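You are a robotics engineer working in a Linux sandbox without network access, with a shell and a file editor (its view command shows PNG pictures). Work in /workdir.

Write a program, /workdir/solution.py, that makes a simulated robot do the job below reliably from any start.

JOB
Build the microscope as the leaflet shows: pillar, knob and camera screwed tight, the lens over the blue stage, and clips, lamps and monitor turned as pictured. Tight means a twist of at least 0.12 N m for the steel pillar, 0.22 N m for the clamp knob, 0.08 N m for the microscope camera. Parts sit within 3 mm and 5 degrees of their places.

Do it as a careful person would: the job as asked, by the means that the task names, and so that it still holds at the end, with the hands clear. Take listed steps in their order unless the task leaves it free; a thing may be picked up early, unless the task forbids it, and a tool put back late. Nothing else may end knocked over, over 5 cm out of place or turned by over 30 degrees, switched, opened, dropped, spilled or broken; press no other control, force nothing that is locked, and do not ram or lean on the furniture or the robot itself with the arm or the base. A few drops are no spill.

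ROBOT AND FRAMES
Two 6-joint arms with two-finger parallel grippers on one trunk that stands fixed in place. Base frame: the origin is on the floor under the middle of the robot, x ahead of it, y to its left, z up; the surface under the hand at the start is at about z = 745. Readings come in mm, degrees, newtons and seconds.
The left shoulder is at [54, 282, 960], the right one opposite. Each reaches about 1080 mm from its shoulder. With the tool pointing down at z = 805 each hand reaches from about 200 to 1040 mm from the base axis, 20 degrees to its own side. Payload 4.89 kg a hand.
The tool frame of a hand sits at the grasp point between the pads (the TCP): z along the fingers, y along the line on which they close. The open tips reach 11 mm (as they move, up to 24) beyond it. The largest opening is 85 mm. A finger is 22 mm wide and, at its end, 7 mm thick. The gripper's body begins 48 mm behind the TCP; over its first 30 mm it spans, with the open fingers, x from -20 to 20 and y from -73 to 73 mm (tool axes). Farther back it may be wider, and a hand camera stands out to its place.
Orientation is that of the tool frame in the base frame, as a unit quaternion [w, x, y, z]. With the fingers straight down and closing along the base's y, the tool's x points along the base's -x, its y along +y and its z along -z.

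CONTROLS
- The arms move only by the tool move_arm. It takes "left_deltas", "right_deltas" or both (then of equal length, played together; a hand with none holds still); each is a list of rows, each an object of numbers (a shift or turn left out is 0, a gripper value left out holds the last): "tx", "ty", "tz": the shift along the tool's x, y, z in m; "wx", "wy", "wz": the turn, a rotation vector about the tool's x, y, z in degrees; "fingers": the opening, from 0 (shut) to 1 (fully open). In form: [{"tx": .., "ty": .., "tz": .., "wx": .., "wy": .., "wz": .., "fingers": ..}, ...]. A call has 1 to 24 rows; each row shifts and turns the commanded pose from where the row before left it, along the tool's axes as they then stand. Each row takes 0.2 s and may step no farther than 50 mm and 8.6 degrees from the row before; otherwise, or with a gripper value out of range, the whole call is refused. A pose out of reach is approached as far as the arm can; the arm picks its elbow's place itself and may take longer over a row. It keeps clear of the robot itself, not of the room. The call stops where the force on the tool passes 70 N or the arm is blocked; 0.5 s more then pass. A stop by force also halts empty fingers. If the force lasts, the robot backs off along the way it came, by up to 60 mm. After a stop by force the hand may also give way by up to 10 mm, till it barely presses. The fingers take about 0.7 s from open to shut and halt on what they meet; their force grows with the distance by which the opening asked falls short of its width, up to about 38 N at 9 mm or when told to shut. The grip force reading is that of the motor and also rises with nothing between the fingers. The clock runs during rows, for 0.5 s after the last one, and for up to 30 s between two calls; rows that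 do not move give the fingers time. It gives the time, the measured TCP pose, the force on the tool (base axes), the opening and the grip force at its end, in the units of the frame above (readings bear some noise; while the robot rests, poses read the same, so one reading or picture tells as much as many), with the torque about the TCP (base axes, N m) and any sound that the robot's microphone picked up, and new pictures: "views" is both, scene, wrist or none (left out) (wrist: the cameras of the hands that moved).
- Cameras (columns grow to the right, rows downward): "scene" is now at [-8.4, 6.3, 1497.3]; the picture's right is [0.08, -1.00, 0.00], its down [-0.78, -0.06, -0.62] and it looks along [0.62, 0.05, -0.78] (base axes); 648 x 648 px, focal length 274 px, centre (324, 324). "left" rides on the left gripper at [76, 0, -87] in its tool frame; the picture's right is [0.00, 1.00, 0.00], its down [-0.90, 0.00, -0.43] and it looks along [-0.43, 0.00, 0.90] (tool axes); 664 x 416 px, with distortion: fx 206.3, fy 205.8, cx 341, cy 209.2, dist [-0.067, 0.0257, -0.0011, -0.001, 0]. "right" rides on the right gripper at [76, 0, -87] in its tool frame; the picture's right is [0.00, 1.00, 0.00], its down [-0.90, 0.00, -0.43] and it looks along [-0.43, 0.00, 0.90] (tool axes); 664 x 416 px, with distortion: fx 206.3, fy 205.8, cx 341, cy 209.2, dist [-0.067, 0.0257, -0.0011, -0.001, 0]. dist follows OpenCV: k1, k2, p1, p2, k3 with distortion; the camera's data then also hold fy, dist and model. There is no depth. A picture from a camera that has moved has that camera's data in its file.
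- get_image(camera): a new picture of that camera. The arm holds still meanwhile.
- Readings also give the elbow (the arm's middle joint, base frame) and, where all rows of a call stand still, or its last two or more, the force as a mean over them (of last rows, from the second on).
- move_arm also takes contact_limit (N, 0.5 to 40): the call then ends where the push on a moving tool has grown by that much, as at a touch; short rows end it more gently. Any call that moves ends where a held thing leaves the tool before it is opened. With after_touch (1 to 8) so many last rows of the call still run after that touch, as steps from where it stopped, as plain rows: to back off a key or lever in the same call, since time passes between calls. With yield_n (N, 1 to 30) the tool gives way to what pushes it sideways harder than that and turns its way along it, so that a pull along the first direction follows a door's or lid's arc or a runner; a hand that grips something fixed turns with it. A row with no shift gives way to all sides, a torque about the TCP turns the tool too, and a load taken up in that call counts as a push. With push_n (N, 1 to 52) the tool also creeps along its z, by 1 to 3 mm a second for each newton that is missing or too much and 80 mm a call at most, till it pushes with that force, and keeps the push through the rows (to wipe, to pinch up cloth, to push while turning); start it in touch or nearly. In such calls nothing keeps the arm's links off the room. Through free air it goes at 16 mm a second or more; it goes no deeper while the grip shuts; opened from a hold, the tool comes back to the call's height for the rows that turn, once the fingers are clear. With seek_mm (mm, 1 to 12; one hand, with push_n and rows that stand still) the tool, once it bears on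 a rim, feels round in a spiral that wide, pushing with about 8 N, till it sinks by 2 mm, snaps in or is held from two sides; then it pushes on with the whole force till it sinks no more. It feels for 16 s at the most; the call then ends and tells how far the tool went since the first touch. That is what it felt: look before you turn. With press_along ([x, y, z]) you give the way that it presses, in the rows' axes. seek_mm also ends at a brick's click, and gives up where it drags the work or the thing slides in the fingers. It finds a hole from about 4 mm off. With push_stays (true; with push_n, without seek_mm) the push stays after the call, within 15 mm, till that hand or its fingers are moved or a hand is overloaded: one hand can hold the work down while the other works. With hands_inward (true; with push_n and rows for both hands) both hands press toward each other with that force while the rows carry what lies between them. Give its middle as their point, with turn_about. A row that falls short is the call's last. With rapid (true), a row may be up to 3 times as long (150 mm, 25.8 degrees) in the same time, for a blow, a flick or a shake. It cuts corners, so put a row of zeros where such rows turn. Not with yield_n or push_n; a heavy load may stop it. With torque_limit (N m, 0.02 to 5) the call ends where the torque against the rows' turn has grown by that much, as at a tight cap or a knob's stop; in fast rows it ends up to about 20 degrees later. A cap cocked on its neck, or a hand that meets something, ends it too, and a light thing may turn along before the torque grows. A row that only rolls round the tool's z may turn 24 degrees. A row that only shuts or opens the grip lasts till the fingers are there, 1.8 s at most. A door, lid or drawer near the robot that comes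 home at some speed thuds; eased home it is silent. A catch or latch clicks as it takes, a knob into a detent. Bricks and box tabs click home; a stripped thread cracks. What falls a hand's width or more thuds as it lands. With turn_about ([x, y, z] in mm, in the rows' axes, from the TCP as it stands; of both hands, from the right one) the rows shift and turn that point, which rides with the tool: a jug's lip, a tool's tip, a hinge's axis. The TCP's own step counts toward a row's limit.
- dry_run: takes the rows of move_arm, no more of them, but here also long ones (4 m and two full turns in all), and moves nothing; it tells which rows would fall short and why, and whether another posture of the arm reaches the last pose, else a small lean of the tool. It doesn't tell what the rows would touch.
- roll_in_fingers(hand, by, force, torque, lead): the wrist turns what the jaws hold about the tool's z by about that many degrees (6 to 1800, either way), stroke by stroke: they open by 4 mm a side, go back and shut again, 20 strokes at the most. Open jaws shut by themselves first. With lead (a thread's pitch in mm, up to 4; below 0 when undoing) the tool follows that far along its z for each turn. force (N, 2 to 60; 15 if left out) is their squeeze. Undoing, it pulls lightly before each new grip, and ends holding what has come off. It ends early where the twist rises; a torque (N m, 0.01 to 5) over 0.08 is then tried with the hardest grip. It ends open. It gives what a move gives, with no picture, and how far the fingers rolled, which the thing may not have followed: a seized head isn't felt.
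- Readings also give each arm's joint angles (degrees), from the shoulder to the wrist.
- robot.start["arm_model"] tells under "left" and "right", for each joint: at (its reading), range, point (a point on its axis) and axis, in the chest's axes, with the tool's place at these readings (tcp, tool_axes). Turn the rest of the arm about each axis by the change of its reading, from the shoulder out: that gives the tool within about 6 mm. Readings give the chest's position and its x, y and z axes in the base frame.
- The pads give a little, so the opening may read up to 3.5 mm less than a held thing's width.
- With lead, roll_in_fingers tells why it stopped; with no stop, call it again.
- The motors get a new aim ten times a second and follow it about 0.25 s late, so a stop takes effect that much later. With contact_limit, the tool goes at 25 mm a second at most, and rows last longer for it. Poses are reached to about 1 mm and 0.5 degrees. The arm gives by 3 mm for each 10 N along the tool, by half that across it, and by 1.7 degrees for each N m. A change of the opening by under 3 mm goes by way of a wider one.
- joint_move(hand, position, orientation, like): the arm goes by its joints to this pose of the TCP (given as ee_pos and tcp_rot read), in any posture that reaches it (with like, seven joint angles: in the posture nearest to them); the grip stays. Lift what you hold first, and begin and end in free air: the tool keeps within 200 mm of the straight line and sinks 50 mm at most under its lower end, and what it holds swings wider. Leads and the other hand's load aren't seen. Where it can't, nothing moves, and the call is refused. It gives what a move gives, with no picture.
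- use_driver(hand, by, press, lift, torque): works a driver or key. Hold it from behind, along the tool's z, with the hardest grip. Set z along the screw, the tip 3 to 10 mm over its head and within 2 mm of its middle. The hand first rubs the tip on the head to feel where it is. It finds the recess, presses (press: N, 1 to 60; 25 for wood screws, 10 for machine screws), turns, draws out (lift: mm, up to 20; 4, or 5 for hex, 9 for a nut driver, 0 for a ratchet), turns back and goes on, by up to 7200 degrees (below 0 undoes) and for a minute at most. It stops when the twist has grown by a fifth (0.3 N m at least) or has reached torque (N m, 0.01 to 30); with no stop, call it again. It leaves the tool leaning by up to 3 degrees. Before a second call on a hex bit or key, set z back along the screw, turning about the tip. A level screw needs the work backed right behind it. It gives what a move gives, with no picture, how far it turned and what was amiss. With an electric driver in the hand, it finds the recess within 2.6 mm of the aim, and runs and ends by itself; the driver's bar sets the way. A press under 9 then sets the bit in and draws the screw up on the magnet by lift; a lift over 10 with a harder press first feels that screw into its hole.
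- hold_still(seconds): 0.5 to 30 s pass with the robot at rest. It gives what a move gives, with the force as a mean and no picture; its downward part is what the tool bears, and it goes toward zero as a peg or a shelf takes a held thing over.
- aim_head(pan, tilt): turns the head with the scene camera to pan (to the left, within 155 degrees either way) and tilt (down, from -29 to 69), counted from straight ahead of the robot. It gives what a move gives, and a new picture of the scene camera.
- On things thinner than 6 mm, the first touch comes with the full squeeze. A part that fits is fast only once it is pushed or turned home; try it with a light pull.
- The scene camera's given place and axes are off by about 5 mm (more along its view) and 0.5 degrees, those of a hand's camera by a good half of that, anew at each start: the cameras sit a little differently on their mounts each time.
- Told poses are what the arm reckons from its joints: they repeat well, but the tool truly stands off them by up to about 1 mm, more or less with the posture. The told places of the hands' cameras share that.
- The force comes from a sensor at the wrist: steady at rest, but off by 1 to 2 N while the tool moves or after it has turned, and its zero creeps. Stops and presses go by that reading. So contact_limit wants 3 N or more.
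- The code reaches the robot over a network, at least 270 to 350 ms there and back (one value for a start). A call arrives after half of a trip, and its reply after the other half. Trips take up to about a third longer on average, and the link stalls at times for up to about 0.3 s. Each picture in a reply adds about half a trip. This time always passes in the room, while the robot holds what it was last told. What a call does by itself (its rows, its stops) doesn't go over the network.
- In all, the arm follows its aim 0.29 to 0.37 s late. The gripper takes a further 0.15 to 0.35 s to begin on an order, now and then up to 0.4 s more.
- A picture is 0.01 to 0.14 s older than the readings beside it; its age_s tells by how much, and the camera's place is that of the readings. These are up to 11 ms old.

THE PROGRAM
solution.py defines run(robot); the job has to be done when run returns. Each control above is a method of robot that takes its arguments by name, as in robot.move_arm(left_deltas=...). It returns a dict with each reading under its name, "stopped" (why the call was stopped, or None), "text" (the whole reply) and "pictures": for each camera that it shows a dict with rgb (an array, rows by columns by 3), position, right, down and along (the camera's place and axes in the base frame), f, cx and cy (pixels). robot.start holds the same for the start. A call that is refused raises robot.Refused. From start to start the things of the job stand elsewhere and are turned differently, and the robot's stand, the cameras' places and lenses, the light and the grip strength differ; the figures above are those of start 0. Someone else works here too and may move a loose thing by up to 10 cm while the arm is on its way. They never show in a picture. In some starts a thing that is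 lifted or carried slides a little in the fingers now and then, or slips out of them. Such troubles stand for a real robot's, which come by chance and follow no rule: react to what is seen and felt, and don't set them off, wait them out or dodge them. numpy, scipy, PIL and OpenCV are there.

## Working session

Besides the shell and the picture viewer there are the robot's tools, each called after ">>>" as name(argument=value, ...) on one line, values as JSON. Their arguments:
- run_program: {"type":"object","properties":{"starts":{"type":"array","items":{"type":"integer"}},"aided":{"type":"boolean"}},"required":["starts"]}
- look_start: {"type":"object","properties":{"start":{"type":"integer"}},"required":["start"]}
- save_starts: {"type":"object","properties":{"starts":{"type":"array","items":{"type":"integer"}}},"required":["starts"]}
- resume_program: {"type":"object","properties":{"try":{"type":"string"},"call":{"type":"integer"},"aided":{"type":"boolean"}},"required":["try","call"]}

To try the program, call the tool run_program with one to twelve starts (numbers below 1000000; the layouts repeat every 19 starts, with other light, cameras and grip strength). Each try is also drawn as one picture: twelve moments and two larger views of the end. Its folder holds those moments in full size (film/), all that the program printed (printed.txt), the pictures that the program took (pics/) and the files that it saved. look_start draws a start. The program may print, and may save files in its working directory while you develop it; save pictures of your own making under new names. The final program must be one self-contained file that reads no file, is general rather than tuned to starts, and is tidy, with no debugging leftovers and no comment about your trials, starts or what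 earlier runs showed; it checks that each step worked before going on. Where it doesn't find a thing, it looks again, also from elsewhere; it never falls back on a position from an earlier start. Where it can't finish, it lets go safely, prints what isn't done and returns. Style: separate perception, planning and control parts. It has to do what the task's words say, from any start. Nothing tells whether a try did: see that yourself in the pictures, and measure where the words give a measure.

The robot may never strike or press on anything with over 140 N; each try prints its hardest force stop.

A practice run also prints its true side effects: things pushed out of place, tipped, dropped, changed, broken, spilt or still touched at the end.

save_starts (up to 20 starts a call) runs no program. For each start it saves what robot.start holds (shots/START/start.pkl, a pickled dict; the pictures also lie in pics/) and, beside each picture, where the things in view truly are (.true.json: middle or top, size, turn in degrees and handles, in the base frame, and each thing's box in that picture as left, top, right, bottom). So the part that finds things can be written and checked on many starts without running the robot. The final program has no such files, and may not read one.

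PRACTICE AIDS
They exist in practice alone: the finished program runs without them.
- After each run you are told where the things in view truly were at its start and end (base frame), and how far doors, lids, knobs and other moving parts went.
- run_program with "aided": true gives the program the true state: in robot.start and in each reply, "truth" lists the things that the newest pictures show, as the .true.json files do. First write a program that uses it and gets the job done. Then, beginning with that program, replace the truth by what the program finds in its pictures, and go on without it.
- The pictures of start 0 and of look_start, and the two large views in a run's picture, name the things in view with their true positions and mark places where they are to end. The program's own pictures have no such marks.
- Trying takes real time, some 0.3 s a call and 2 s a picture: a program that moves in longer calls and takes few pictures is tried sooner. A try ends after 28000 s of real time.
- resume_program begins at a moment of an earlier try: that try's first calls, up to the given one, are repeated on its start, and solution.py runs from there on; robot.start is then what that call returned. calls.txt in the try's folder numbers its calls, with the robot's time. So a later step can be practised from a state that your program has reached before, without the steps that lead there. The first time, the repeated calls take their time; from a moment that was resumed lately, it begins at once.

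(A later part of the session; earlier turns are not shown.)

```bash
cd /workdir && cat src/c_*.py src/e_*.py
```

```text
# ======================================================================================
# Perception: pictures and fitting shapes to their edges
# ======================================================================================

def told_pose(picture):
    return frame(picture["right"], picture["along"], picture["position"])


class Camera:
    """What is learnt about a camera."""

    def __init__(self):
        self.offset = np.eye(4)     # how it sits on its mount
        self.bias = np.eye(4)       # the shift that brings its arm's readings into the frame common to both arms
        self.table_colour = None


class View:
    """One picture with its camera's place, and the hand and the floors that are known to show in it."""

    def __init__(self, picture, camera, hand=None, floors=()):
        self.camera, self.told_hand, self.floors = camera, hand, floors
        self.load = None
        self.rgb = picture["rgb"]
        self.told = told_pose(picture)
        self.focal = np.array([picture["f"], picture.get("fy", picture["f"])])
        self.centre = np.array([picture["cx"], picture["cy"]]) - 0.5
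        self.distortion = np.array(picture.get("dist", np.zeros(5)), float)

    @property
    def pose(self):
        return self.camera.bias @ self.told @ self.camera.offset

    @property
    def hand(self):
        return self.told_hand and Body(self.told_hand.shape, self.camera.bias @ self.told_hand.pose)

    @property
    def foreground(self):
        return [body for body in (self.hand, self.load) if body]

    @property
    def eye(self):
        return self.pose[:3, 3]

    def project(self, points):
        local = carry(inverse(self.pose), points)
        depth = np.maximum(local[..., 2], 1e-3)
        x, y = np.clip(local[..., 0] / depth, -3, 3), np.clip(local[..., 1] / depth, -3, 3)
        k1, k2, p1, p2, k3 = self.distortion
        r2 = x * x + y * y
        radial = 1 + r2 * (k1 + r2 * (k2 + r2 * k3))
        bent = np.stack([x * radial + 2 * p1 * x * y + p2 * (r2 + 2 * x * x),
                         y * radial + p1 * (r2 + 2 * y * y) + 2 * p2 * x * y], -1)
        return bent * self.focal + self.centre

    def frames(self, pixels, border=4):
        return ((pixels > border) & (pixels < np.array(self.rgb.shape[1::-1]) - 1 - border)).all(-1)

    def sees(self, points, others=()):
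        """Whether the points are in the picture with neither the hand nor another body before them."""
        seen = self.frames(self.project(points))
        for other, margin in [(body, 1.2) for body in self.foreground] + [(body, -0.3) for body in others]:
            seen[seen] = ~other.hides(points[seen], self.eye, margin)
        return seen


def sample(image, pixels, mode=cv2.INTER_LINEAR):
    return cv2.remap(image, pixels.astype(np.float32), None, mode, borderMode=cv2.BORDER_REPLICATE)


@lru_cache(maxsize=16)
def slopes_of(view):
    """The picture's gradients to the right and downward, in 64ths of a grey level per pixel."""
    smooth = cv2.GaussianBlur((view.rgb.astype(np.float32) / 255) ** 0.8, (0, 0), 0.6)
    return [cv2.Scharr(smooth, -1, dx, 1 - dx, scale=255 * 2).astype(np.int16) for dx in (1, 0)]


class Outline:
    """The edges of a body that a view should show, and where it shows them."""

    def __init__(self, body, view, others=(), masked=True):
        self.body, self.view = body, view
        eye = carry(inverse(body.pose), view.eye)
        points, tangents = body.shape.outline(eye)
        shown = ~body.shape.hides(points, eye)
        self.whole = int(shown.sum())
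        if masked:
            shown[shown] = view.sees(carry(body.pose, points[shown]), others)
        self.local, self.tangents = points[shown], tangents[shown]
        self.count = len(self.local)
        if self.count:
            self.place()
            self.trust = self.clearness()

    def place(self):
        self.points = carry(self.body.pose, self.local)
        nudged = self.view.project(self.points + np.vstack([ORIGIN, 0.05 * np.eye(3)])[:, None])
        self.pixels = nudged[0]
        per_mm = (nudged[1:] - self.pixels) / 0.05
        along = np.einsum("ink,ni->nk", per_mm, self.tangents @ self.body.pose[:3, :3].T)
        self.along = unit(along)
        self.across = self.along[:, ::-1] * [1, -1]
        self.pull = np.einsum("ink,nk->ni", per_mm, self.across)
        self.stretch = np.minimum(np.linalg.norm(along, axis=1) / (np.linalg.norm(self.pull, axis=1) + 1e-9), 1)

    def clearness(self):
        """Lower for an edge that runs so near beside another one that the two blur together."""
        first, second = cKDTree(self.pixels).query_pairs(4.0, output_type="ndarray").T
        apart = np.abs(((self.pixels[second] - self.pixels[first]) * self.across[first]).sum(1))
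        beside = (np.abs((self.across[first] * self.across[second]).sum(1)) > 0.94) & (apart > 0.7) & (apart < 3.2)
        trust = np.ones(self.count)
        trust[first[beside]] = trust[second[beside]] = 0.2
        return trust

    def match(self, search):
        """Finds for each sample the likeliest edge within so many pixels across it."""
        self.place()
        steps = np.arange(-np.ceil(search) - 0.5, np.ceil(search) + 0.6, 0.5)
        grid = self.pixels[:, None] + steps[:, None] * self.across[:, None]
        gx, gy = (sample(slope, grid, cv2.INTER_CUBIC) / np.float32(64) for slope in slopes_of(self.view))
        nx, ny = self.across.T.astype(np.float32)[:, :, None, None]
        strength = np.sqrt(((gx * nx + gy * ny) ** 2).sum(2))
        askew = ((gx * ny - gy * nx) ** 2).sum(2)
        quality = (strength ** 2 / (strength ** 2 + 4 * askew + 9))[:, 1:-1]
        before, here, after = strength[:, :-2], strength[:, 1:-1], strength[:, 2:]
        quality = quality * ((here >= before) & (here > after))
        best = (quality * here ** 0.3 * np.exp(-(steps[1:-1] / search) ** 2)).argmax(1)
        pick = np.arange(self.count), best
        bend = np.minimum(before[pick] - 2 * here[pick] + after[pick], -1e-6)
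        self.miss = steps[best + 1] + 0.25 * np.clip((before[pick] - after[pick]) / bend, -1, 1)
        self.quality = quality[pick]
        self.weight = self.quality * self.trust * self.stretch / (1 + (self.miss / (0.3 * search)) ** 2)

    def rows(self, axes):
        """Pixels that each sample moves across its edge per mm and degree of the body's motion in these axes."""
        spin = np.radians(np.cross(self.points - axes[:3, 3], self.pull))
        return np.hstack([self.pull @ axes[:3, :3], spin @ axes[:3, :3]])


def outlines_of(body, views, others=()):
    return [outline for outline in (Outline(body, view, others) for view in views) if outline.count > 5]


def agreement(body, views, others=(), slack=1.2):
    """The share of a body's edges that the views show where they should be; less if they all lie at one end of it."""
    outlines = outlines_of(body, views, others)
    doubt = 0.04 * max((outline.whole for outline in outlines), default=1)
    found, total = np.zeros(2), np.zeros(2)
    for outline in outlines:
        outline.match(2.0)
        counts, halves = outline.stretch * np.sqrt(outline.trust), body.shape.half_of(outline.local)
        found += np.bincount(halves, counts * outline.quality * np.exp(-(outline.miss / slack) ** 2), 2)
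        total += np.bincount(halves, counts, 2)
    share = found.sum() / (total.sum() + 2 * doubt)
    return min(share, 1.5 * ((found + 3 * doubt * share) / (total + 3 * doubt)).min())


def twist(step):
    return shift(*step[:3]) @ turn(step[3:])


def motion_to_fit(bodies, views, play, others, axes, searches):
    """The motion that lays the edges of the bodies, moved as one, on those of the views.

    `play` is how far they may plausibly shift along and turn about the axes.
    """
    stiffness = np.diag(1 / np.maximum(play, 1e-3) ** 2)
    moved, total = [Body(body.shape, body.pose) for body in bodies], np.zeros(6)
    for count, search in enumerate(np.repeat(searches, 2)):
        if count % 4 == 0:
            outlines = [outline for body in moved
                        for outline in outlines_of(body, views, [*others, *(b for b in moved if b is not body)])]
        left, right = stiffness.copy(), -stiffness @ total
        for outline in outlines:
            outline.match(search)
            rows = outline.rows(axes)
            weighted = rows.T * outline.weight / (0.5 * search) ** 2
            left += weighted @ rows
            right += weighted @ outline.miss
        total += np.linalg.solve(left, right)
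        motion = axes @ twist(total) @ inverse(axes)
        for body, start in zip(moved, bodies):
            body.pose = motion @ start.pose
    return motion


def fit(body, views, play, others=(), axes=None, searches=(5, 3, 2, 1.5)):
    """A copy of the body, fitted to the views; unless other axes are given, they stand upright at its middle."""
    axes = shift(*body.middle) if axes is None else axes
    return Body(body.shape, motion_to_fit([body], views, play, others, axes, searches) @ body.pose)


def calibrate(views, base):
    """Finds how a hand's camera sits from views of the base and of the open pads; gives the base's pose."""
    camera, base = views[0].camera, Body(base.shape, base.pose)
    first, axes = base.pose, shift(*base.middle)
    total = np.r_[np.zeros(6), camera.offset[:3, 3], rotvec_of(camera.offset)]
    for search in (10, 8, 6, 5, 4, 3, 3, 2, 2, 1.5, 1.5):
        fine = search <= 3
        stiffness = np.diag(1 / np.array([20, 20, 1 if fine else 0.05, 0.02, 0.02, 10, 4, 4, 6, 0.2, 0.2, 0.2]) ** 2)
        left, right = stiffness.copy(), -stiffness @ total
        pads = [Outline(Body(OPEN_PADS, view.hand.pose), view, masked=False) for view in views if fine]
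        for outline in outlines_of(base, views) + pads:
            outline.match(search)
            rows = np.hstack([outline.rows(axes) * (outline.body is base), -outline.rows(outline.view.pose)])
            weighted = rows.T * outline.weight / (0.5 * search) ** 2 * (1 if outline.body is base else 0.2)
            left += weighted @ rows
            right += weighted @ outline.miss
        total += np.linalg.solve(left, right)
        base.pose, camera.offset = axes @ twist(total[:6]) @ inverse(axes) @ first, twist(total[6:])
    return base.pose


# ======================================================================================
# Perception: what stands where
# ======================================================================================

FLOOR_PLAY = np.array([16, 16, 0.001, 0.001, 0.001, 20])
LEVEL_PLAY = np.array([8, 8, 0.3, 0.01, 0.01, 15])
FREE_PLAY = np.array([8, 8, 6, 25, 25, 20])
BASE_PLAY = np.array([6, 6, 0.3, 0.001, 0.001, 4])
KEPT_PLAY = np.array([0.3, 0.1, 0.03, 0.1, 0.3, 4])
SLID_PLAY = np.array([5, 0.2, 5, 1, 10, 10])
SLIDES = np.array([[5, 0, 0, 0, 0, 0], [0, 0, 6, 0, 0, 0], [0, 0, 0, 0, 10, 0], [0, 0, 0, 0, 0, 12]])
WIDE_SEARCH = (7, 5, 4, 3, 2, 1.5)
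POSSIBLE, CERTAIN = 0.22, 0.42      # scores of a thing's likeness
WALL_GAP = 30


@dataclass(eq=False)
class Thing(Body):
    kind: Kind = None
    slot: Slot = None       # where it is built in
    score: float = 0.0      # how well the last views of it agreed with its pose
    tight: bool = False
    set_downs: int = 0
    mishaps: int = 0

    def at(self, pose):
        return Body(self.shape, pose)

    def seated_play(self, rise, yaw):
        aside, tilt = self.kind.play
        return np.array([aside, aside, rise, tilt, tilt, yaw * bool(self.kind.period)])


def thing_of(kind, pose):
    return Thing(kind.shape, pose, kind)


def canonical(kind, pose):
    """Among the poses that look the same, the one whose z and y axes point most nearly up."""
    if kind.reversible and pose[2, 2] < 0:
        pose = pose @ turn(180 * X, kind.shape.middle * Z)
    if kind.period < 360 and abs(pose[2, 2]) < 0.999:
        spin = heading(pose[2, :2]) - 90
        pose = pose @ turn((spin - wrap(spin, kind.period) if kind.period else spin) * Z)
    return pose


def rocked(body):
    """The body's pose, tipped either way about its two level main axes so that its ends move by a finger's width."""
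    spread = (body.skin() - body.middle) * [1, 1, 0]
    return [turn(sign * axis * min(25, 550 / np.abs(np.cross(axis, spread)).max()), body.middle) @ body.pose
            for axis in np.linalg.eigh(spread.T @ spread)[1].T[1:] for sign in (-1, 1)]


def visible_share(body, view, others):
    return view.sees(carry(body.pose, thinned(body.shape.skin, 23)), others).mean()


def best_views(body, views, others, count=4):
    near = sorted(views, key=lambda view: norm(view.eye - body.middle))[:3 * count]
    worth = {view: (visible_share(body, view, others) / max(norm(view.eye - body.middle), 170)) ** 2 for view in near}
    best = sorted(near, key=worth.get, reverse=True)[:count]
    return [view for view in best if worth[view] >= 0.12 * worth[best[0]]]


def colour_at(view, colour, points, others):
    """How well those of the points that the view sees show a colour, from 0 to 1."""
    return sample(colours_of(view)[colour], view.project(points)[None])[0][view.sees(points, others)] / 255


def colour_match(body, views, others):
    """How well the visible parts of a body show their colours."""
    matches = []
    for solid, skin in zip(body.shape.solids, body.shape.skins):
        if solid.colour:
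            points = thinned(skin, 24)
            points = carry(body.pose, points + 2.5 * unit(skin.mean(0) - points))
            match = np.concatenate([colour_at(view, solid.colour, points, others) for view in views] + [[0.4] * 2]).mean()
            matches.append(max(match, 0.3 if solid.colour == "steel" else 0.05))
    return float(np.exp(np.log(matches).mean()))


def screen_faces_backward(monitor, views, others):
    """Whether the side of the monitor that should be its dark screen looks like its white back."""
    vote = 0.0
    for view in views:
        side = unit(view.eye - monitor.middle) @ monitor.pose[:3, 1]
        face = [(x, 8.5 * np.sign(side), z) for x in range(-40, 41, 10) for z in (72, 84, 96)]
        vote += side * abs(side) * (colour_at(view, "white", carry(monitor.pose, face), others) - 0.2).sum()
    return vote < 0


class World:
    """The table in its corner of the room, and the things on it."""

    def __init__(self, overview):
        learn_table_colour([overview])
        rough = candidates(TABLE, Evidence([overview], (100, -900), (1250, 900), 8), [0], 1)[0][1]
        pose = fit(Body(TABLE.shape, rough), [overview], FLOOR_PLAY).pose
        self.table = thing_of(TABLE, frame(pose[:3, 0] * np.sign(pose[0, 0]), Z, [*pose[:2, 3], TABLE_HEIGHT]))
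        self.things = [thing_of(BASE, self.table.pose)]

    def all_of(self, *kinds):
        return [thing for thing in self.things if thing.kind in kinds]

    @property
    def base(self):
        return self.all_of(BASE)[0]

    @property
    def boards(self):
        return self.all_of(*HOLDERS)

    @property
    def floors(self):
        return [self.table] + self.all_of(BASE, *HOLDERS)

    @property
    def assembly(self):
        return [self.base] + [thing for thing in self.things if thing.slot]

    @property
    def loose_parts(self):
        return [thing for thing in self.things if thing.kind.grips and not thing.slot]

    def missing(self):
        """The kinds of the parts whose places are not known."""
        kinds = [slot.kind for slot in LEAFLET_STEPS]
        return [kind for kind in SEARCH_ORDER for _ in range(kinds.count(kind) - len(self.all_of(kind)))]

    def built_in(self, slot):
        return next((thing for thing in self.things if thing.slot is slot), None)

    def seat(self, slot):
        """Where a slot's part belongs, given where its host is."""
        host = self.all_of(slot.host)[0].pose
        return (host if slot.host.period else frame(self.base.pose[:3, 0], Z, host[:3, 3])) @ slot.seat

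    def around(self, thing, reach=160):
        return [other for other in self.things
                if other is not thing and norm(other.middle - thing.middle) < reach + other.shape.reach]

    def screens(self, thing):
        """The things that may hide this one."""
        return [other for other in self.around(thing) if other.kind not in HOLDERS]

    def table_area(self):
        skin = self.table.skin()
        return skin.min(0) - 30, skin.max(0) + 10

    def floor_heights(self, points, grown=0.0):
        """The height of the table, board, rail or base under each point."""
        heights = np.full(len(points), TABLE_HEIGHT)
        for floor in self.floors:
            for solid in (solid for solid in floor.shape.solids if isinstance(solid, Block)):
                pose = floor.pose @ solid.pose
                over = (np.abs(carry(inverse(pose), points)[:, :2]) < solid.half[:2] + grown).all(1)
                heights[over] = np.maximum(heights[over], pose[2, 3] + solid.half[2])
        return heights

    def laid_flat(self, kind, pose):
        """The nearest pose in which the part lies flat on what is under it."""
        pose = canonical(kind, pose)
        rest = max(kind.rests, key=lambda r: r[2, :3] @ pose[2, :3])
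        pose = swing(pose[:3, :3] @ rest[2, :3], Z, carry(pose, kind.shape.middle)) @ pose
        skin = carry(pose, kind.shape.skin)
        return shift(z=-(skin[:, 2] - self.floor_heights(skin, -1.5)).min()) @ pose

    def likeness(self, thing, pose, views, others):
        """How much the views look like this part at this pose; nothing if another thing is already there."""
        body, core = thing.at(pose), carry(pose, thing.shape.core)
        if any(np.mean(other.distance(core) < 0) > 0.25 for other in self.around(thing)):
            return 0.0
        shown = min(1, sum(visible_share(body, view, others) for view in views) / min(len(views) * 0.6, 1.5))
        return agreement(body, views, others) / thing.kind.clarity * np.sqrt(shown * colour_match(body, views, others))

    def may_lean(self, thing, others):
        skin = thing.skin()
        return np.ptp(self.floor_heights(skin, 4)) > 2 or any(other.distance(skin).min() < 3 for other in others)

    def recognise(self, thing, views):
        """Fits a loose part where it is thought to be, and scores it. It lies flat unless the views show it to lean."""
        kind, others = thing.kind, self.screens(thing)
        views = best_views(thing, views, others)

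        def fits_from(pose):
            level = fit(thing.at(pose), views, LEVEL_PLAY, others, searches=WIDE_SEARCH[:2])
            free = fit(level, views, FREE_PLAY, others, searches=WIDE_SEARCH[1:])
            flat = fit(thing.at(self.laid_flat(kind, free.pose)), views, LEVEL_PLAY, others, searches=WIDE_SEARCH[2:])
            doubts = (flat, 0), (free, 0.03 if self.may_lean(flat, others) else 0.12)
            return [(self.likeness(thing, body.pose, views, others) - doubt + 0.02 * (body.pose[2, 2] > 0.7), body.pose)
                    for body, doubt in doubts]

        def improve(starts):
            before = thing.score
            for score, pose in itertools.chain(*[fits_from(start) for start in starts]):
                if score > thing.score:
                    thing.score, thing.pose = score, canonical(kind, pose)
            return thing.score > before + 0.02

        thing.score = 0.0
        improve([thing.pose])
        for _ in range(3):
            starts = [thing.pose @ twin for twin in kind.twins] + (rocked(thing) if self.may_lean(thing, others) else [])
            if thing.score < 0.8 * POSSIBLE or not improve(starts):
                break
        if kind is MONITOR and screen_faces_backward(thing, views, others):
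            thing.pose = thing.pose @ turn(180 * Z)
        return thing

    def find(self, kind, evidence, refuted):
        """The likeliest part of this kind among what the evidence leaves unexplained, or None."""
        poses = [board.pose @ turn(angle * Z) @ HOLDERS[board.kind][1]
                 for board in self.boards if HOLDERS[board.kind][0] is kind for angle in (0, 180)]
        ranked = candidates(kind, evidence, (0, 10, 19), 10)
        poses += [pose for rough, pose in ranked if rough > 0.5 * ranked[0][0]]
        tried = []
        for pose in poses:
            tried.append(self.recognise(thing_of(kind, pose), evidence.views))
            if any(guess.kind is kind and norm(guess.middle - tried[-1].middle) < 12 for guess in refuted):
                tried[-1].score *= 0.6
            if tried[-1].score > CERTAIN + 0.05:
                break
        return max((thing for thing in tried if thing.score > POSSIBLE), key=lambda thing: thing.score, default=None)

    def take_stock(self, views, refuted=()):
        """Adds those of the missing parts that the views seem to show, and gives them."""
        found, evidence = [], None
        for kind in self.missing():
            if evidence is None or found and kind in (PILLAR, KNOB, CLIP):
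                known = [Body(t.shape.fittings, t.pose) if t in self.floors else t for t in self.things]
                evidence = Evidence(views, *self.table_area(), 2.5, known)
            thing = self.find(kind, evidence, refuted)
            if thing:
                self.things.append(thing)
                found.append(thing)
                self.turn_board_to(thing)
        return found

    def turn_board_to(self, thing):
        """A board looks alike both ways round, but for the part that stands on its peg."""
        for board in self.boards:
            kind, peg = HOLDERS[board.kind]
            turned = board.pose @ turn(180 * Z)
            if kind is thing.kind and gap(turned @ peg, thing.pose)[0] < gap(board.pose @ peg, thing.pose)[0]:
                board.pose = turned

    def read_overview(self, view, held):
        """Forgets the loose parts, and roughly places leaflet, base and boards by a picture of the head's camera."""
        evidence = Evidence([view], *self.table_area(), 5)
        leaflet, base = (fit(Body(kind.shape.slab, candidates(kind, evidence, [0], 1)[0][1]), [view], FLOOR_PLAY)
                         for kind in (LEAFLET, BASE))
        self.things = [thing_of(LEAFLET, leaflet.pose), *self.assembly, *held]
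        self.move(self.base, turn(180 * Z * (base.pose[:3, 0] @ self.base.pose[:3, 0] < 0), base.middle) @ base.pose)
        for _, pose in candidates(PEG_BOARD, evidence, [0], 12):
            if len(self.boards) < len(HOLDERS) and all(gap(pose, board.pose)[0] > 220 for board in self.boards):
                self.things.append(thing_of(PEG_BOARD, pose))

    def sharpen(self, thing, views):
        """Tells by nearer views just where a large thing is and, of a board, which one it is."""
        views = views if thing is self.table else best_views(thing, views, ())
        fits = {kind: fit(Body(kind.shape.slab, thing.pose), views, FLOOR_PLAY, searches=(14, 10) + WIDE_SEARCH)
                for kind in (HOLDERS if thing.kind in HOLDERS else [thing.kind])}
        thing.kind = max(fits, key=lambda kind: agreement(fits[kind], views))
        thing.shape = thing.kind.shape
        self.move(thing, fits[thing.kind].pose)

    def orient_base(self, views):
        """Tells by its pins which way round the base stands."""
        base, play = self.base, np.array([3, 3, 2, 0.01, 0.01, 1])
        self.sharpen(base, views)
        if len(self.assembly) == 1:
            base.pose = max((base.pose, turn(180 * Z, base.middle) @ base.pose),
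                            key=lambda pose: agreement(fit(Body(base.shape.fittings, pose), views, play), views))

    def carried_by(self, host):
        """A part of the assembly with all that is built on it."""
        return [host] + [rider for thing in self.things if thing.slot and thing.slot.host is host.kind
                         for rider in self.carried_by(thing)]

    def move(self, host, pose):
        motion = pose @ inverse(host.pose)
        for thing in self.carried_by(host):
            thing.pose = motion @ thing.pose

    def confirm(self, thing, views):
        """Refits a loose part without turning it over, and scores it by the newest view."""
        others = self.screens(thing)
        play = LEVEL_PLAY * [1, 1, 1, 1, 1, bool(thing.kind.period) or abs(thing.pose[2, 2]) < 0.9]
        thing.pose = fit(thing, views, play, others).pose
        shown = visible_share(thing, views[-1], others) > 0.4
        thing.score = agreement(thing, views[-1:] if shown else views, others, slack=1.8) / thing.kind.clarity

    def track(self, thing, views):
        """Refits a part of the assembly, and before it those that it stands on."""
        if thing.slot:
            self.track(self.all_of(thing.slot.host)[0], views)
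        group = self.carried_by(thing)
        others = [other for other in self.screens(thing) if other not in group]
        play, searches = (thing.seated_play(0.1, 3), (4, 3, 2, 1.5)) if thing.slot else (BASE_PLAY, WIDE_SEARCH)
        self.move(thing, motion_to_fit(group, views, play, others, thing.pose, searches) @ thing.pose)
        thing.score = agreement(thing, views, self.screens(thing)) / thing.kind.clarity

    def track_seated(self, thing, views):
        """Fits a part that should be on its seat, but may be turned, stand too high or lie askew."""
        others, group = self.screens(thing), self.carried_by(thing)
        host = self.all_of(thing.slot.host)[0]
        on_host = inverse(host.pose) @ thing.pose
        self.things = [other for other in self.things if other not in group]
        self.track(host, views)
        self.things += group
        starts = [host.pose @ on_host @ turn(yaw * Z) for yaw in ((0, -20, 20, -40, 40) if thing.kind.period else (0,))]
        fits = [fit(thing.at(pose), views, thing.seated_play(0.8, 12), others, pose, WIDE_SEARCH) for pose in starts]
        seated = max(fits, key=lambda body: agreement(body, views, others))
        askew = fit(seated, views, FREE_PLAY / 3, others, searches=WIDE_SEARCH)
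        best = askew if agreement(askew, views, others) > agreement(seated, views, others) + 0.12 else seated
        thing.score = agreement(best, views, others) / thing.kind.clarity
        self.move(thing, best.pose)

    def gone_from(self, view):
        """The loose parts that this view would show plainly if they were still in their places."""
        gone = []
        for thing in self.loose_parts:
            others = self.screens(thing)
            if 90 < norm(thing.middle - view.eye) < 330 and visible_share(thing, view, others) > 0.85:
                if agreement(fit(thing, [view], LEVEL_PLAY / 4, others), [view], others) < POSSIBLE * thing.kind.clarity:
                    gone.append(thing)
        return gone


def pose_in_hand(load, view):
    """Where a held part is: just where it was gripped, unless the view shows that it slid. Sets its score."""
    axes = view.hand.pose @ shift(z=10)
    best = fit(load, [view], KEPT_PLAY, axes=axes, searches=(3, 2, 1.5))
    for scales in ((0, 1, -1), (2, -2, 3, -3, 4.5, -4.5)):
        steps = np.unique(np.vstack([scale * SLIDES for scale in scales]), axis=0)
        starts = [load.at(axes @ twist(step) @ inverse(axes) @ load.pose) for step in steps]
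        slid = max((fit(start, [view], SLID_PLAY, axes=axes, searches=WIDE_SEARCH) for start in starts),
                   key=lambda body: agreement(body, [view]))
        if agreement(slid, [view]) > agreement(best, [view]) + 0.08:
            best = slid
        load.score = agreement(best, [view]) / load.kind.clarity
        if load.score > CERTAIN:
            break
    return best.pose
```

```bash
cd /workdir && cat src/i_*.py src/j_*.py
```

```text
# ======================================================================================
# Control: one arm
# ======================================================================================

MOST_ROWS = 24
LONGEST_STEP, WIDEST_TURN = 45.0, 8.4


class Mishap(Exception):
    """A step went otherwise than planned."""


class Slip(Mishap):
    """The held part has left the fingers."""


def row_between(a, b):
    change = inverse(a) @ b
    return dict(zip(("tx", "ty", "tz", "wx", "wy", "wz"), map(float, [*change[:3, 3] / 1000, *rotvec_of(change)])))


class Arm:
    """Moves one arm. Rows count from the commanded pose, which the robot doesn't tell, so `aim` keeps track of it."""

    def __init__(self, robot, side):
        self.robot, self.side = robot, side
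        self.kinematics = Kinematics(robot.start["arm_model"][side], np.array(robot.start["chest position"]))
        self.camera = Camera()
        self.load, self.hold = None, None
        self.haven = None       # the last pose in free air, to go back to after a mishap
        self.note(robot.start)
        self.aim = self.told

    def note(self, reply):
        w, x, y, z = reply[f"{self.side}_tcp_rot"]
        self.told = shift(*reply[f"{self.side}_ee_pos"]) @ turn(Rotation.from_quat([x, y, z, w]).as_rotvec(degrees=True))
        self.opening = reply[f"{self.side}_opening"]
        self.force, self.torque = (np.array(reply[f"{self.side}_{name}"]) for name in ("wrist_force", "torque"))

    @property
    def pose(self):
        return self.camera.bias @ self.told

    @property
    def aimed(self):
        return self.camera.bias @ self.aim

    @property
    def hand(self):
        return Body(gripper_shape(round(self.opening)), self.pose)

    @property
    def carried(self):
        """Balls, in the tool's frame, that cover the hand and its load."""
        load = [balls(carry(inverse(self.hold.tool), self.load.shape.skin), 0)] if self.load else []
        return np.vstack([hand_balls(round(self.opening))] + load)

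    def send(self, rows, **options):
        reply = self.robot.move_arm(**{f"{self.side}_deltas": rows}, **options)
        self.note(reply)
        if self.load:
            self.load.pose = self.pose @ inverse(self.hold.tool)
        return reply

    def check_load(self):
        if self.load and self.opening < self.hold.width - min(6, self.hold.width * 0.7):
            raise Slip(f"the {self.load.kind.name} slipped out of the fingers")

    def follow(self, poses, **options):
        """Sends the tool through the poses, and tells whether it got to the last one without a touch."""
        aims = [self.aim]
        for pose in poses:
            aims += between(aims[-1], inverse(self.camera.bias) @ pose, LONGEST_STEP, WIDEST_TURN)
        for first in range(0, len(aims) - 1, MOST_ROWS):
            stretch = aims[first:first + MOST_ROWS + 1]
            reply = self.send([row_between(a, b) for a, b in zip(stretch, stretch[1:])], **options)
            stop, self.aim = reply["stopped"], stretch[-1]
            if stop and "row's line" in stop:
                line = [pose for a, b in zip(stretch, stretch[1:]) for pose in [a] + between(a, b, 0.1, 0.1)]
                self.aim = min(line, key=lambda pose: norm((pose - self.told) * [50, 50, 50, 1]))
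            elif stop:
                self.aim = self.told
            if stop and "asked" in stop:
                return False
            if stop:
                self.send([{}] * 4)
            self.check_load()
            if stop or "out of reach" in reply["text"]:
                raise Mishap(stop or "a pose was out of reach")
        return True

    def travel(self, corners, step=35.0):
        """Goes by the corners through free air. The longer the way, the more the aim is corrected by the readings."""
        poses = [self.aimed]
        for corner in corners:
            if max(gap(poses[-1], corner)) > 0.3:
                poses += self.kinematics.route(poses[-1], corner, step)
        self.follow(poses[1:] + poses[-1:])
        length = sum(gap(a, b)[0] for a, b in zip(poses, poses[1:]))
        error = inverse(self.aim) @ self.told
        self.aim = self.aim @ shift(*error[:3, 3] * (0.35 + 0.55 * ramp(length, 30, 300))) @ turn(0.35 * rotvec_of(error))

    def creep(self, goal, step, force=5.0):
        """Goes straight toward the goal till something is touched; tells whether it got there."""
        return self.follow(between(self.aimed, goal, step, 2.0), contact_limit=force)

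    def set_fingers(self, *openings):
        self.send([{"fingers": float(np.clip(opening / FULL_OPENING, 0, 1))} for opening in openings] + [{}])

    def pinch(self, width):
        """Shuts the fingers gently, and tells whether they met something of this width."""
        self.set_fingers(*(width + spare for spare in (3.5, 0, -4, -12)))
        self.send([{}])
        return -min(4.5, 0.7 * width) < self.opening - width < 2.5

    def seek(self, force):
        """Feels round for the hole under the load and pushes the load into it."""
        down = [float(part) for part in -self.pose[2, :3]]
        self.send([{}] * 4, push_n=force, seek_mm=3.5, press_along=down)
        self.aim = self.told
        self.check_load()

    def roll(self, angle, thread):
        """Screws what is between the fingers, and tells whether it came tight."""
        reply = self.robot.roll_in_fingers(hand=self.side, by=angle, force=30, torque=thread.torque,
                                           lead=float(np.copysign(thread.pitch, angle)))
        self.note(reply)
        self.aim = self.told
        if reply["stopped"] and "twist" not in reply["stopped"]:
            raise Mishap(reply["stopped"])
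        return bool(reply["stopped"])

    def press_and_twist(self, force):
        """Turns what the fingers hold by a little while bearing on it, and gives the twist that it took."""
        self.send([{"wz": 1.5}] * 10, push_n=force, push_stays=True)
        self.aim = self.told
        return self.torque[2]

    def can_reach(self, corners):
        """Asks the robot whether the arm gets to these poses without meeting itself."""
        poses = [self.aimed]
        for corner in corners:
            poses += self.kinematics.route(poses[-1], corner, 500, 120)[2:-3] + [corner]
        rows = [row_between(a, b) for a, b in zip(poses, poses[1:])]
        return "fall short" not in self.robot.dry_run(**{f"{self.side}_deltas": rows[:MOST_ROWS]})["text"]

    def picture(self, floors):
        picture = self.send([{}], views="wrist")["pictures"][self.side]
        self.check_load()
        return View(picture, self.camera, Body(self.hand.shape, self.told), floors)


# ======================================================================================
# Control: moving about and looking
# ======================================================================================

REST_HEIGHT, SURVEY_HEIGHT = TABLE_HEIGHT + 300, TABLE_HEIGHT + 215
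LIKELY = 0.33       # the least likeness of a part seen from near by


class Lookout:
    """Moves the arms about the table, one at a time, and keeps the world up to date with what their cameras see."""

    def __init__(self, robot):
        self.robot, self.head = robot, Camera()
        self.arms = [Arm(robot, side) for side in ("left", "right")]
        self.world = World(View(robot.start["pictures"]["scene"], self.head))
        self.head_place = np.array(robot.start["pictures"]["scene"]["position"])
        self.active = None

    def table_place(self, arm, ahead, outward):
        x, y, _ = self.world.table.pose[:3, 3]
        return max(x + ahead, 380), y + outward * np.sign(arm.kinematics.foot[1])

    def rest_pose(self, arm):
        return pointing_down((*self.table_place(arm, -150, 390), REST_HEIGHT))

    def arm_cost(self, arm, place):
        outward = (place[1] - self.world.table.pose[1, 3]) * np.sign(arm.kinematics.foot[1])
        return 2.5 * ramp(outward, 0, -350) + 0.3 * (arm is not self.active)

    def arm_for(self, place):
        return min(self.arms, key=lambda arm: self.arm_cost(arm, place) - 9 * bool(arm.load))

    def space(self, arm, without=None):
        bodies = [thing for thing in self.world.things if thing not in (arm.load, without)]
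        return Space(arm.kinematics, self.world.table, bodies + [other.hand for other in self.arms if other is not arm])

    def use(self, arm):
        """Sends the arm that was at work to its rest, unless it is this one."""
        if self.active not in (arm, None):
            self.go(self.active, [self.rest_pose(self.active)])
        self.active = arm

    def go(self, arm, goals):
        """Takes the tool to the first of the goals to which there is a clear path."""
        self.use(arm)
        space = self.space(arm)
        for goal in itertools.islice(goals, 8):
            if corners := space.path(arm.aimed, goal, arm.carried):
                arm.haven = None
                arm.travel(corners)
                arm.haven = goal
                return
        raise Mishap("there is no clear path")

    def look(self, arm):
        view = arm.picture(self.world.floors)
        if arm.load:
            view.load = arm.load.at(arm.load.pose)
        return view

    def look_at(self, arm, thing, earlier=()):
        eyes = [view.eye for view in earlier]
        self.go(arm, viewpoints(self.space(arm), arm.carried, thing, self.world.screens(thing), eyes, arm.aimed))
        return self.look(arm)

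    def look_down(self, arm, place, yaw, height=SURVEY_HEIGHT):
        """A view from above a place, higher up if the assembly or the load is tall."""
        top = max(thing.skin()[:, 2].max() for thing in self.world.assembly)
        pose = pointing_down((*place[:2], max(height, top + 40 + arm.carried[:, 2].max())), yaw)
        self.go(arm, [shift(-0.5 * rise, 0, rise) @ pose for rise in range(0, 160, 30)])
        return self.look(arm)

    def sweep(self, arm, yaw=0.0):
        """Views of the arm's half of the table, from the outside in."""
        places = (-160, 390), (70, 390), (70, 130), (-160, 130)
        return [self.look_down(arm, self.table_place(arm, *place), yaw) for place in places]

    def overview(self):
        self.use(None)
        sight = self.world.table.pose[:3, 3] - self.head_place
        reply = self.robot.aim_head(pan=heading(sight), tilt=angle_between(sight, Z) - 90)
        return View(reply["pictures"]["scene"], self.head)

    def wake(self):
        for arm in self.arms:
            arm.travel([shift(z=max(0, REST_HEIGHT - arm.pose[2, 3])) @ arm.pose, self.rest_pose(arm)])

    def survey(self):
        """Finds everything on the table. The first survey also learns how the hands' cameras sit."""
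        world, views = self.world, []
        world.read_overview(self.overview(), [arm.load for arm in self.arms if arm.load])
        for arm in self.arms[::-1]:
            own = self.sweep(arm)
            own += [self.look_down(arm, world.base.middle, yaw, SURVEY_HEIGHT - 30) for yaw in (-100, 0, 100)]
            if not views:
                world.orient_base(own[-3:])
            if arm.camera.table_colour is None:
                learn_table_colour(own)
                seen_at = calibrate(own[-4:], world.base)
                if not views:
                    world.base.pose = shift(z=TABLE_HEIGHT - seen_at[2, 3]) @ seen_at
                arm.camera.bias = shift(*(world.base.pose - seen_at)[:3, 3])
            world.track(world.base, own[-3:])
            views += own
        for thing in [world.table] + world.all_of(LEAFLET, *HOLDERS):
            world.sharpen(thing, views)
        self.search(views)

    def examine(self, thing, count=2):
        """Looks closely at a loose part and refits it. Gives the views."""
        arm, views = self.arm_for(thing.middle), []
        for _ in range(count):
            views.append(self.look_at(arm, thing, views))
        self.world.recognise(thing, views)
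        return views

    def take_stock(self, views, refuted):
        """Finds missing parts in the views and checks the doubtful ones from near by; those views are added."""
        for _ in range(3):
            count = len(refuted)
            for thing in self.world.take_stock(views, refuted):
                if thing.score < CERTAIN:
                    guess = replace(thing, score=0)
                    views += self.examine(thing)
                    if thing.score < LIKELY:
                        self.world.things.remove(thing)
                        refuted += [guess, thing]
            if len(refuted) == count:
                break

    def further_views(self, near):
        """Sets of new views: round a place, then all over the table and from other sides."""
        if near is not None:
            low, high = self.world.table_area()
            centre = np.clip(near[:2], low[:2] + 130, high[:2] - 130)
            yield [self.look_down(self.arm_for(near), centre, yaw) for yaw in (-80, 80)]
        for yaw in (0, 70, -70)[near is None:]:
            for arm in sorted(self.arms, key=lambda arm: arm is not self.active):
                yield self.sweep(arm, yaw)

    def search(self, views, near=None, refuted=()):
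        """Looks for the missing parts till all are found. In the end, the best of the doubtful finds have to do."""
        world, refuted, more = self.world, list(refuted), self.further_views(near)
        for new in itertools.chain([[]] * (near is None and bool(views)), more):
            views = list(views)[-14:] + new
            self.take_stock(views, refuted)
            if not world.missing():
                return
        for thing in sorted(refuted, key=lambda thing: -thing.score):
            if thing.score > POSSIBLE and thing.kind in world.missing():
                world.things.append(thing)

    def lose(self, things, views=(), refuted=()):
        """Forgets where these parts were and searches for them."""
        for thing in things:
            self.world.things.remove(thing)
        self.search(views, things[0].middle, refuted)

    def make_sure_of_base(self):
        """To be called when the base has been tracked: if the views did not show it, all is surveyed anew."""
        if self.world.base.score < LIKELY:
            self.survey()
            raise Mishap("the base was not where it had been seen")
```

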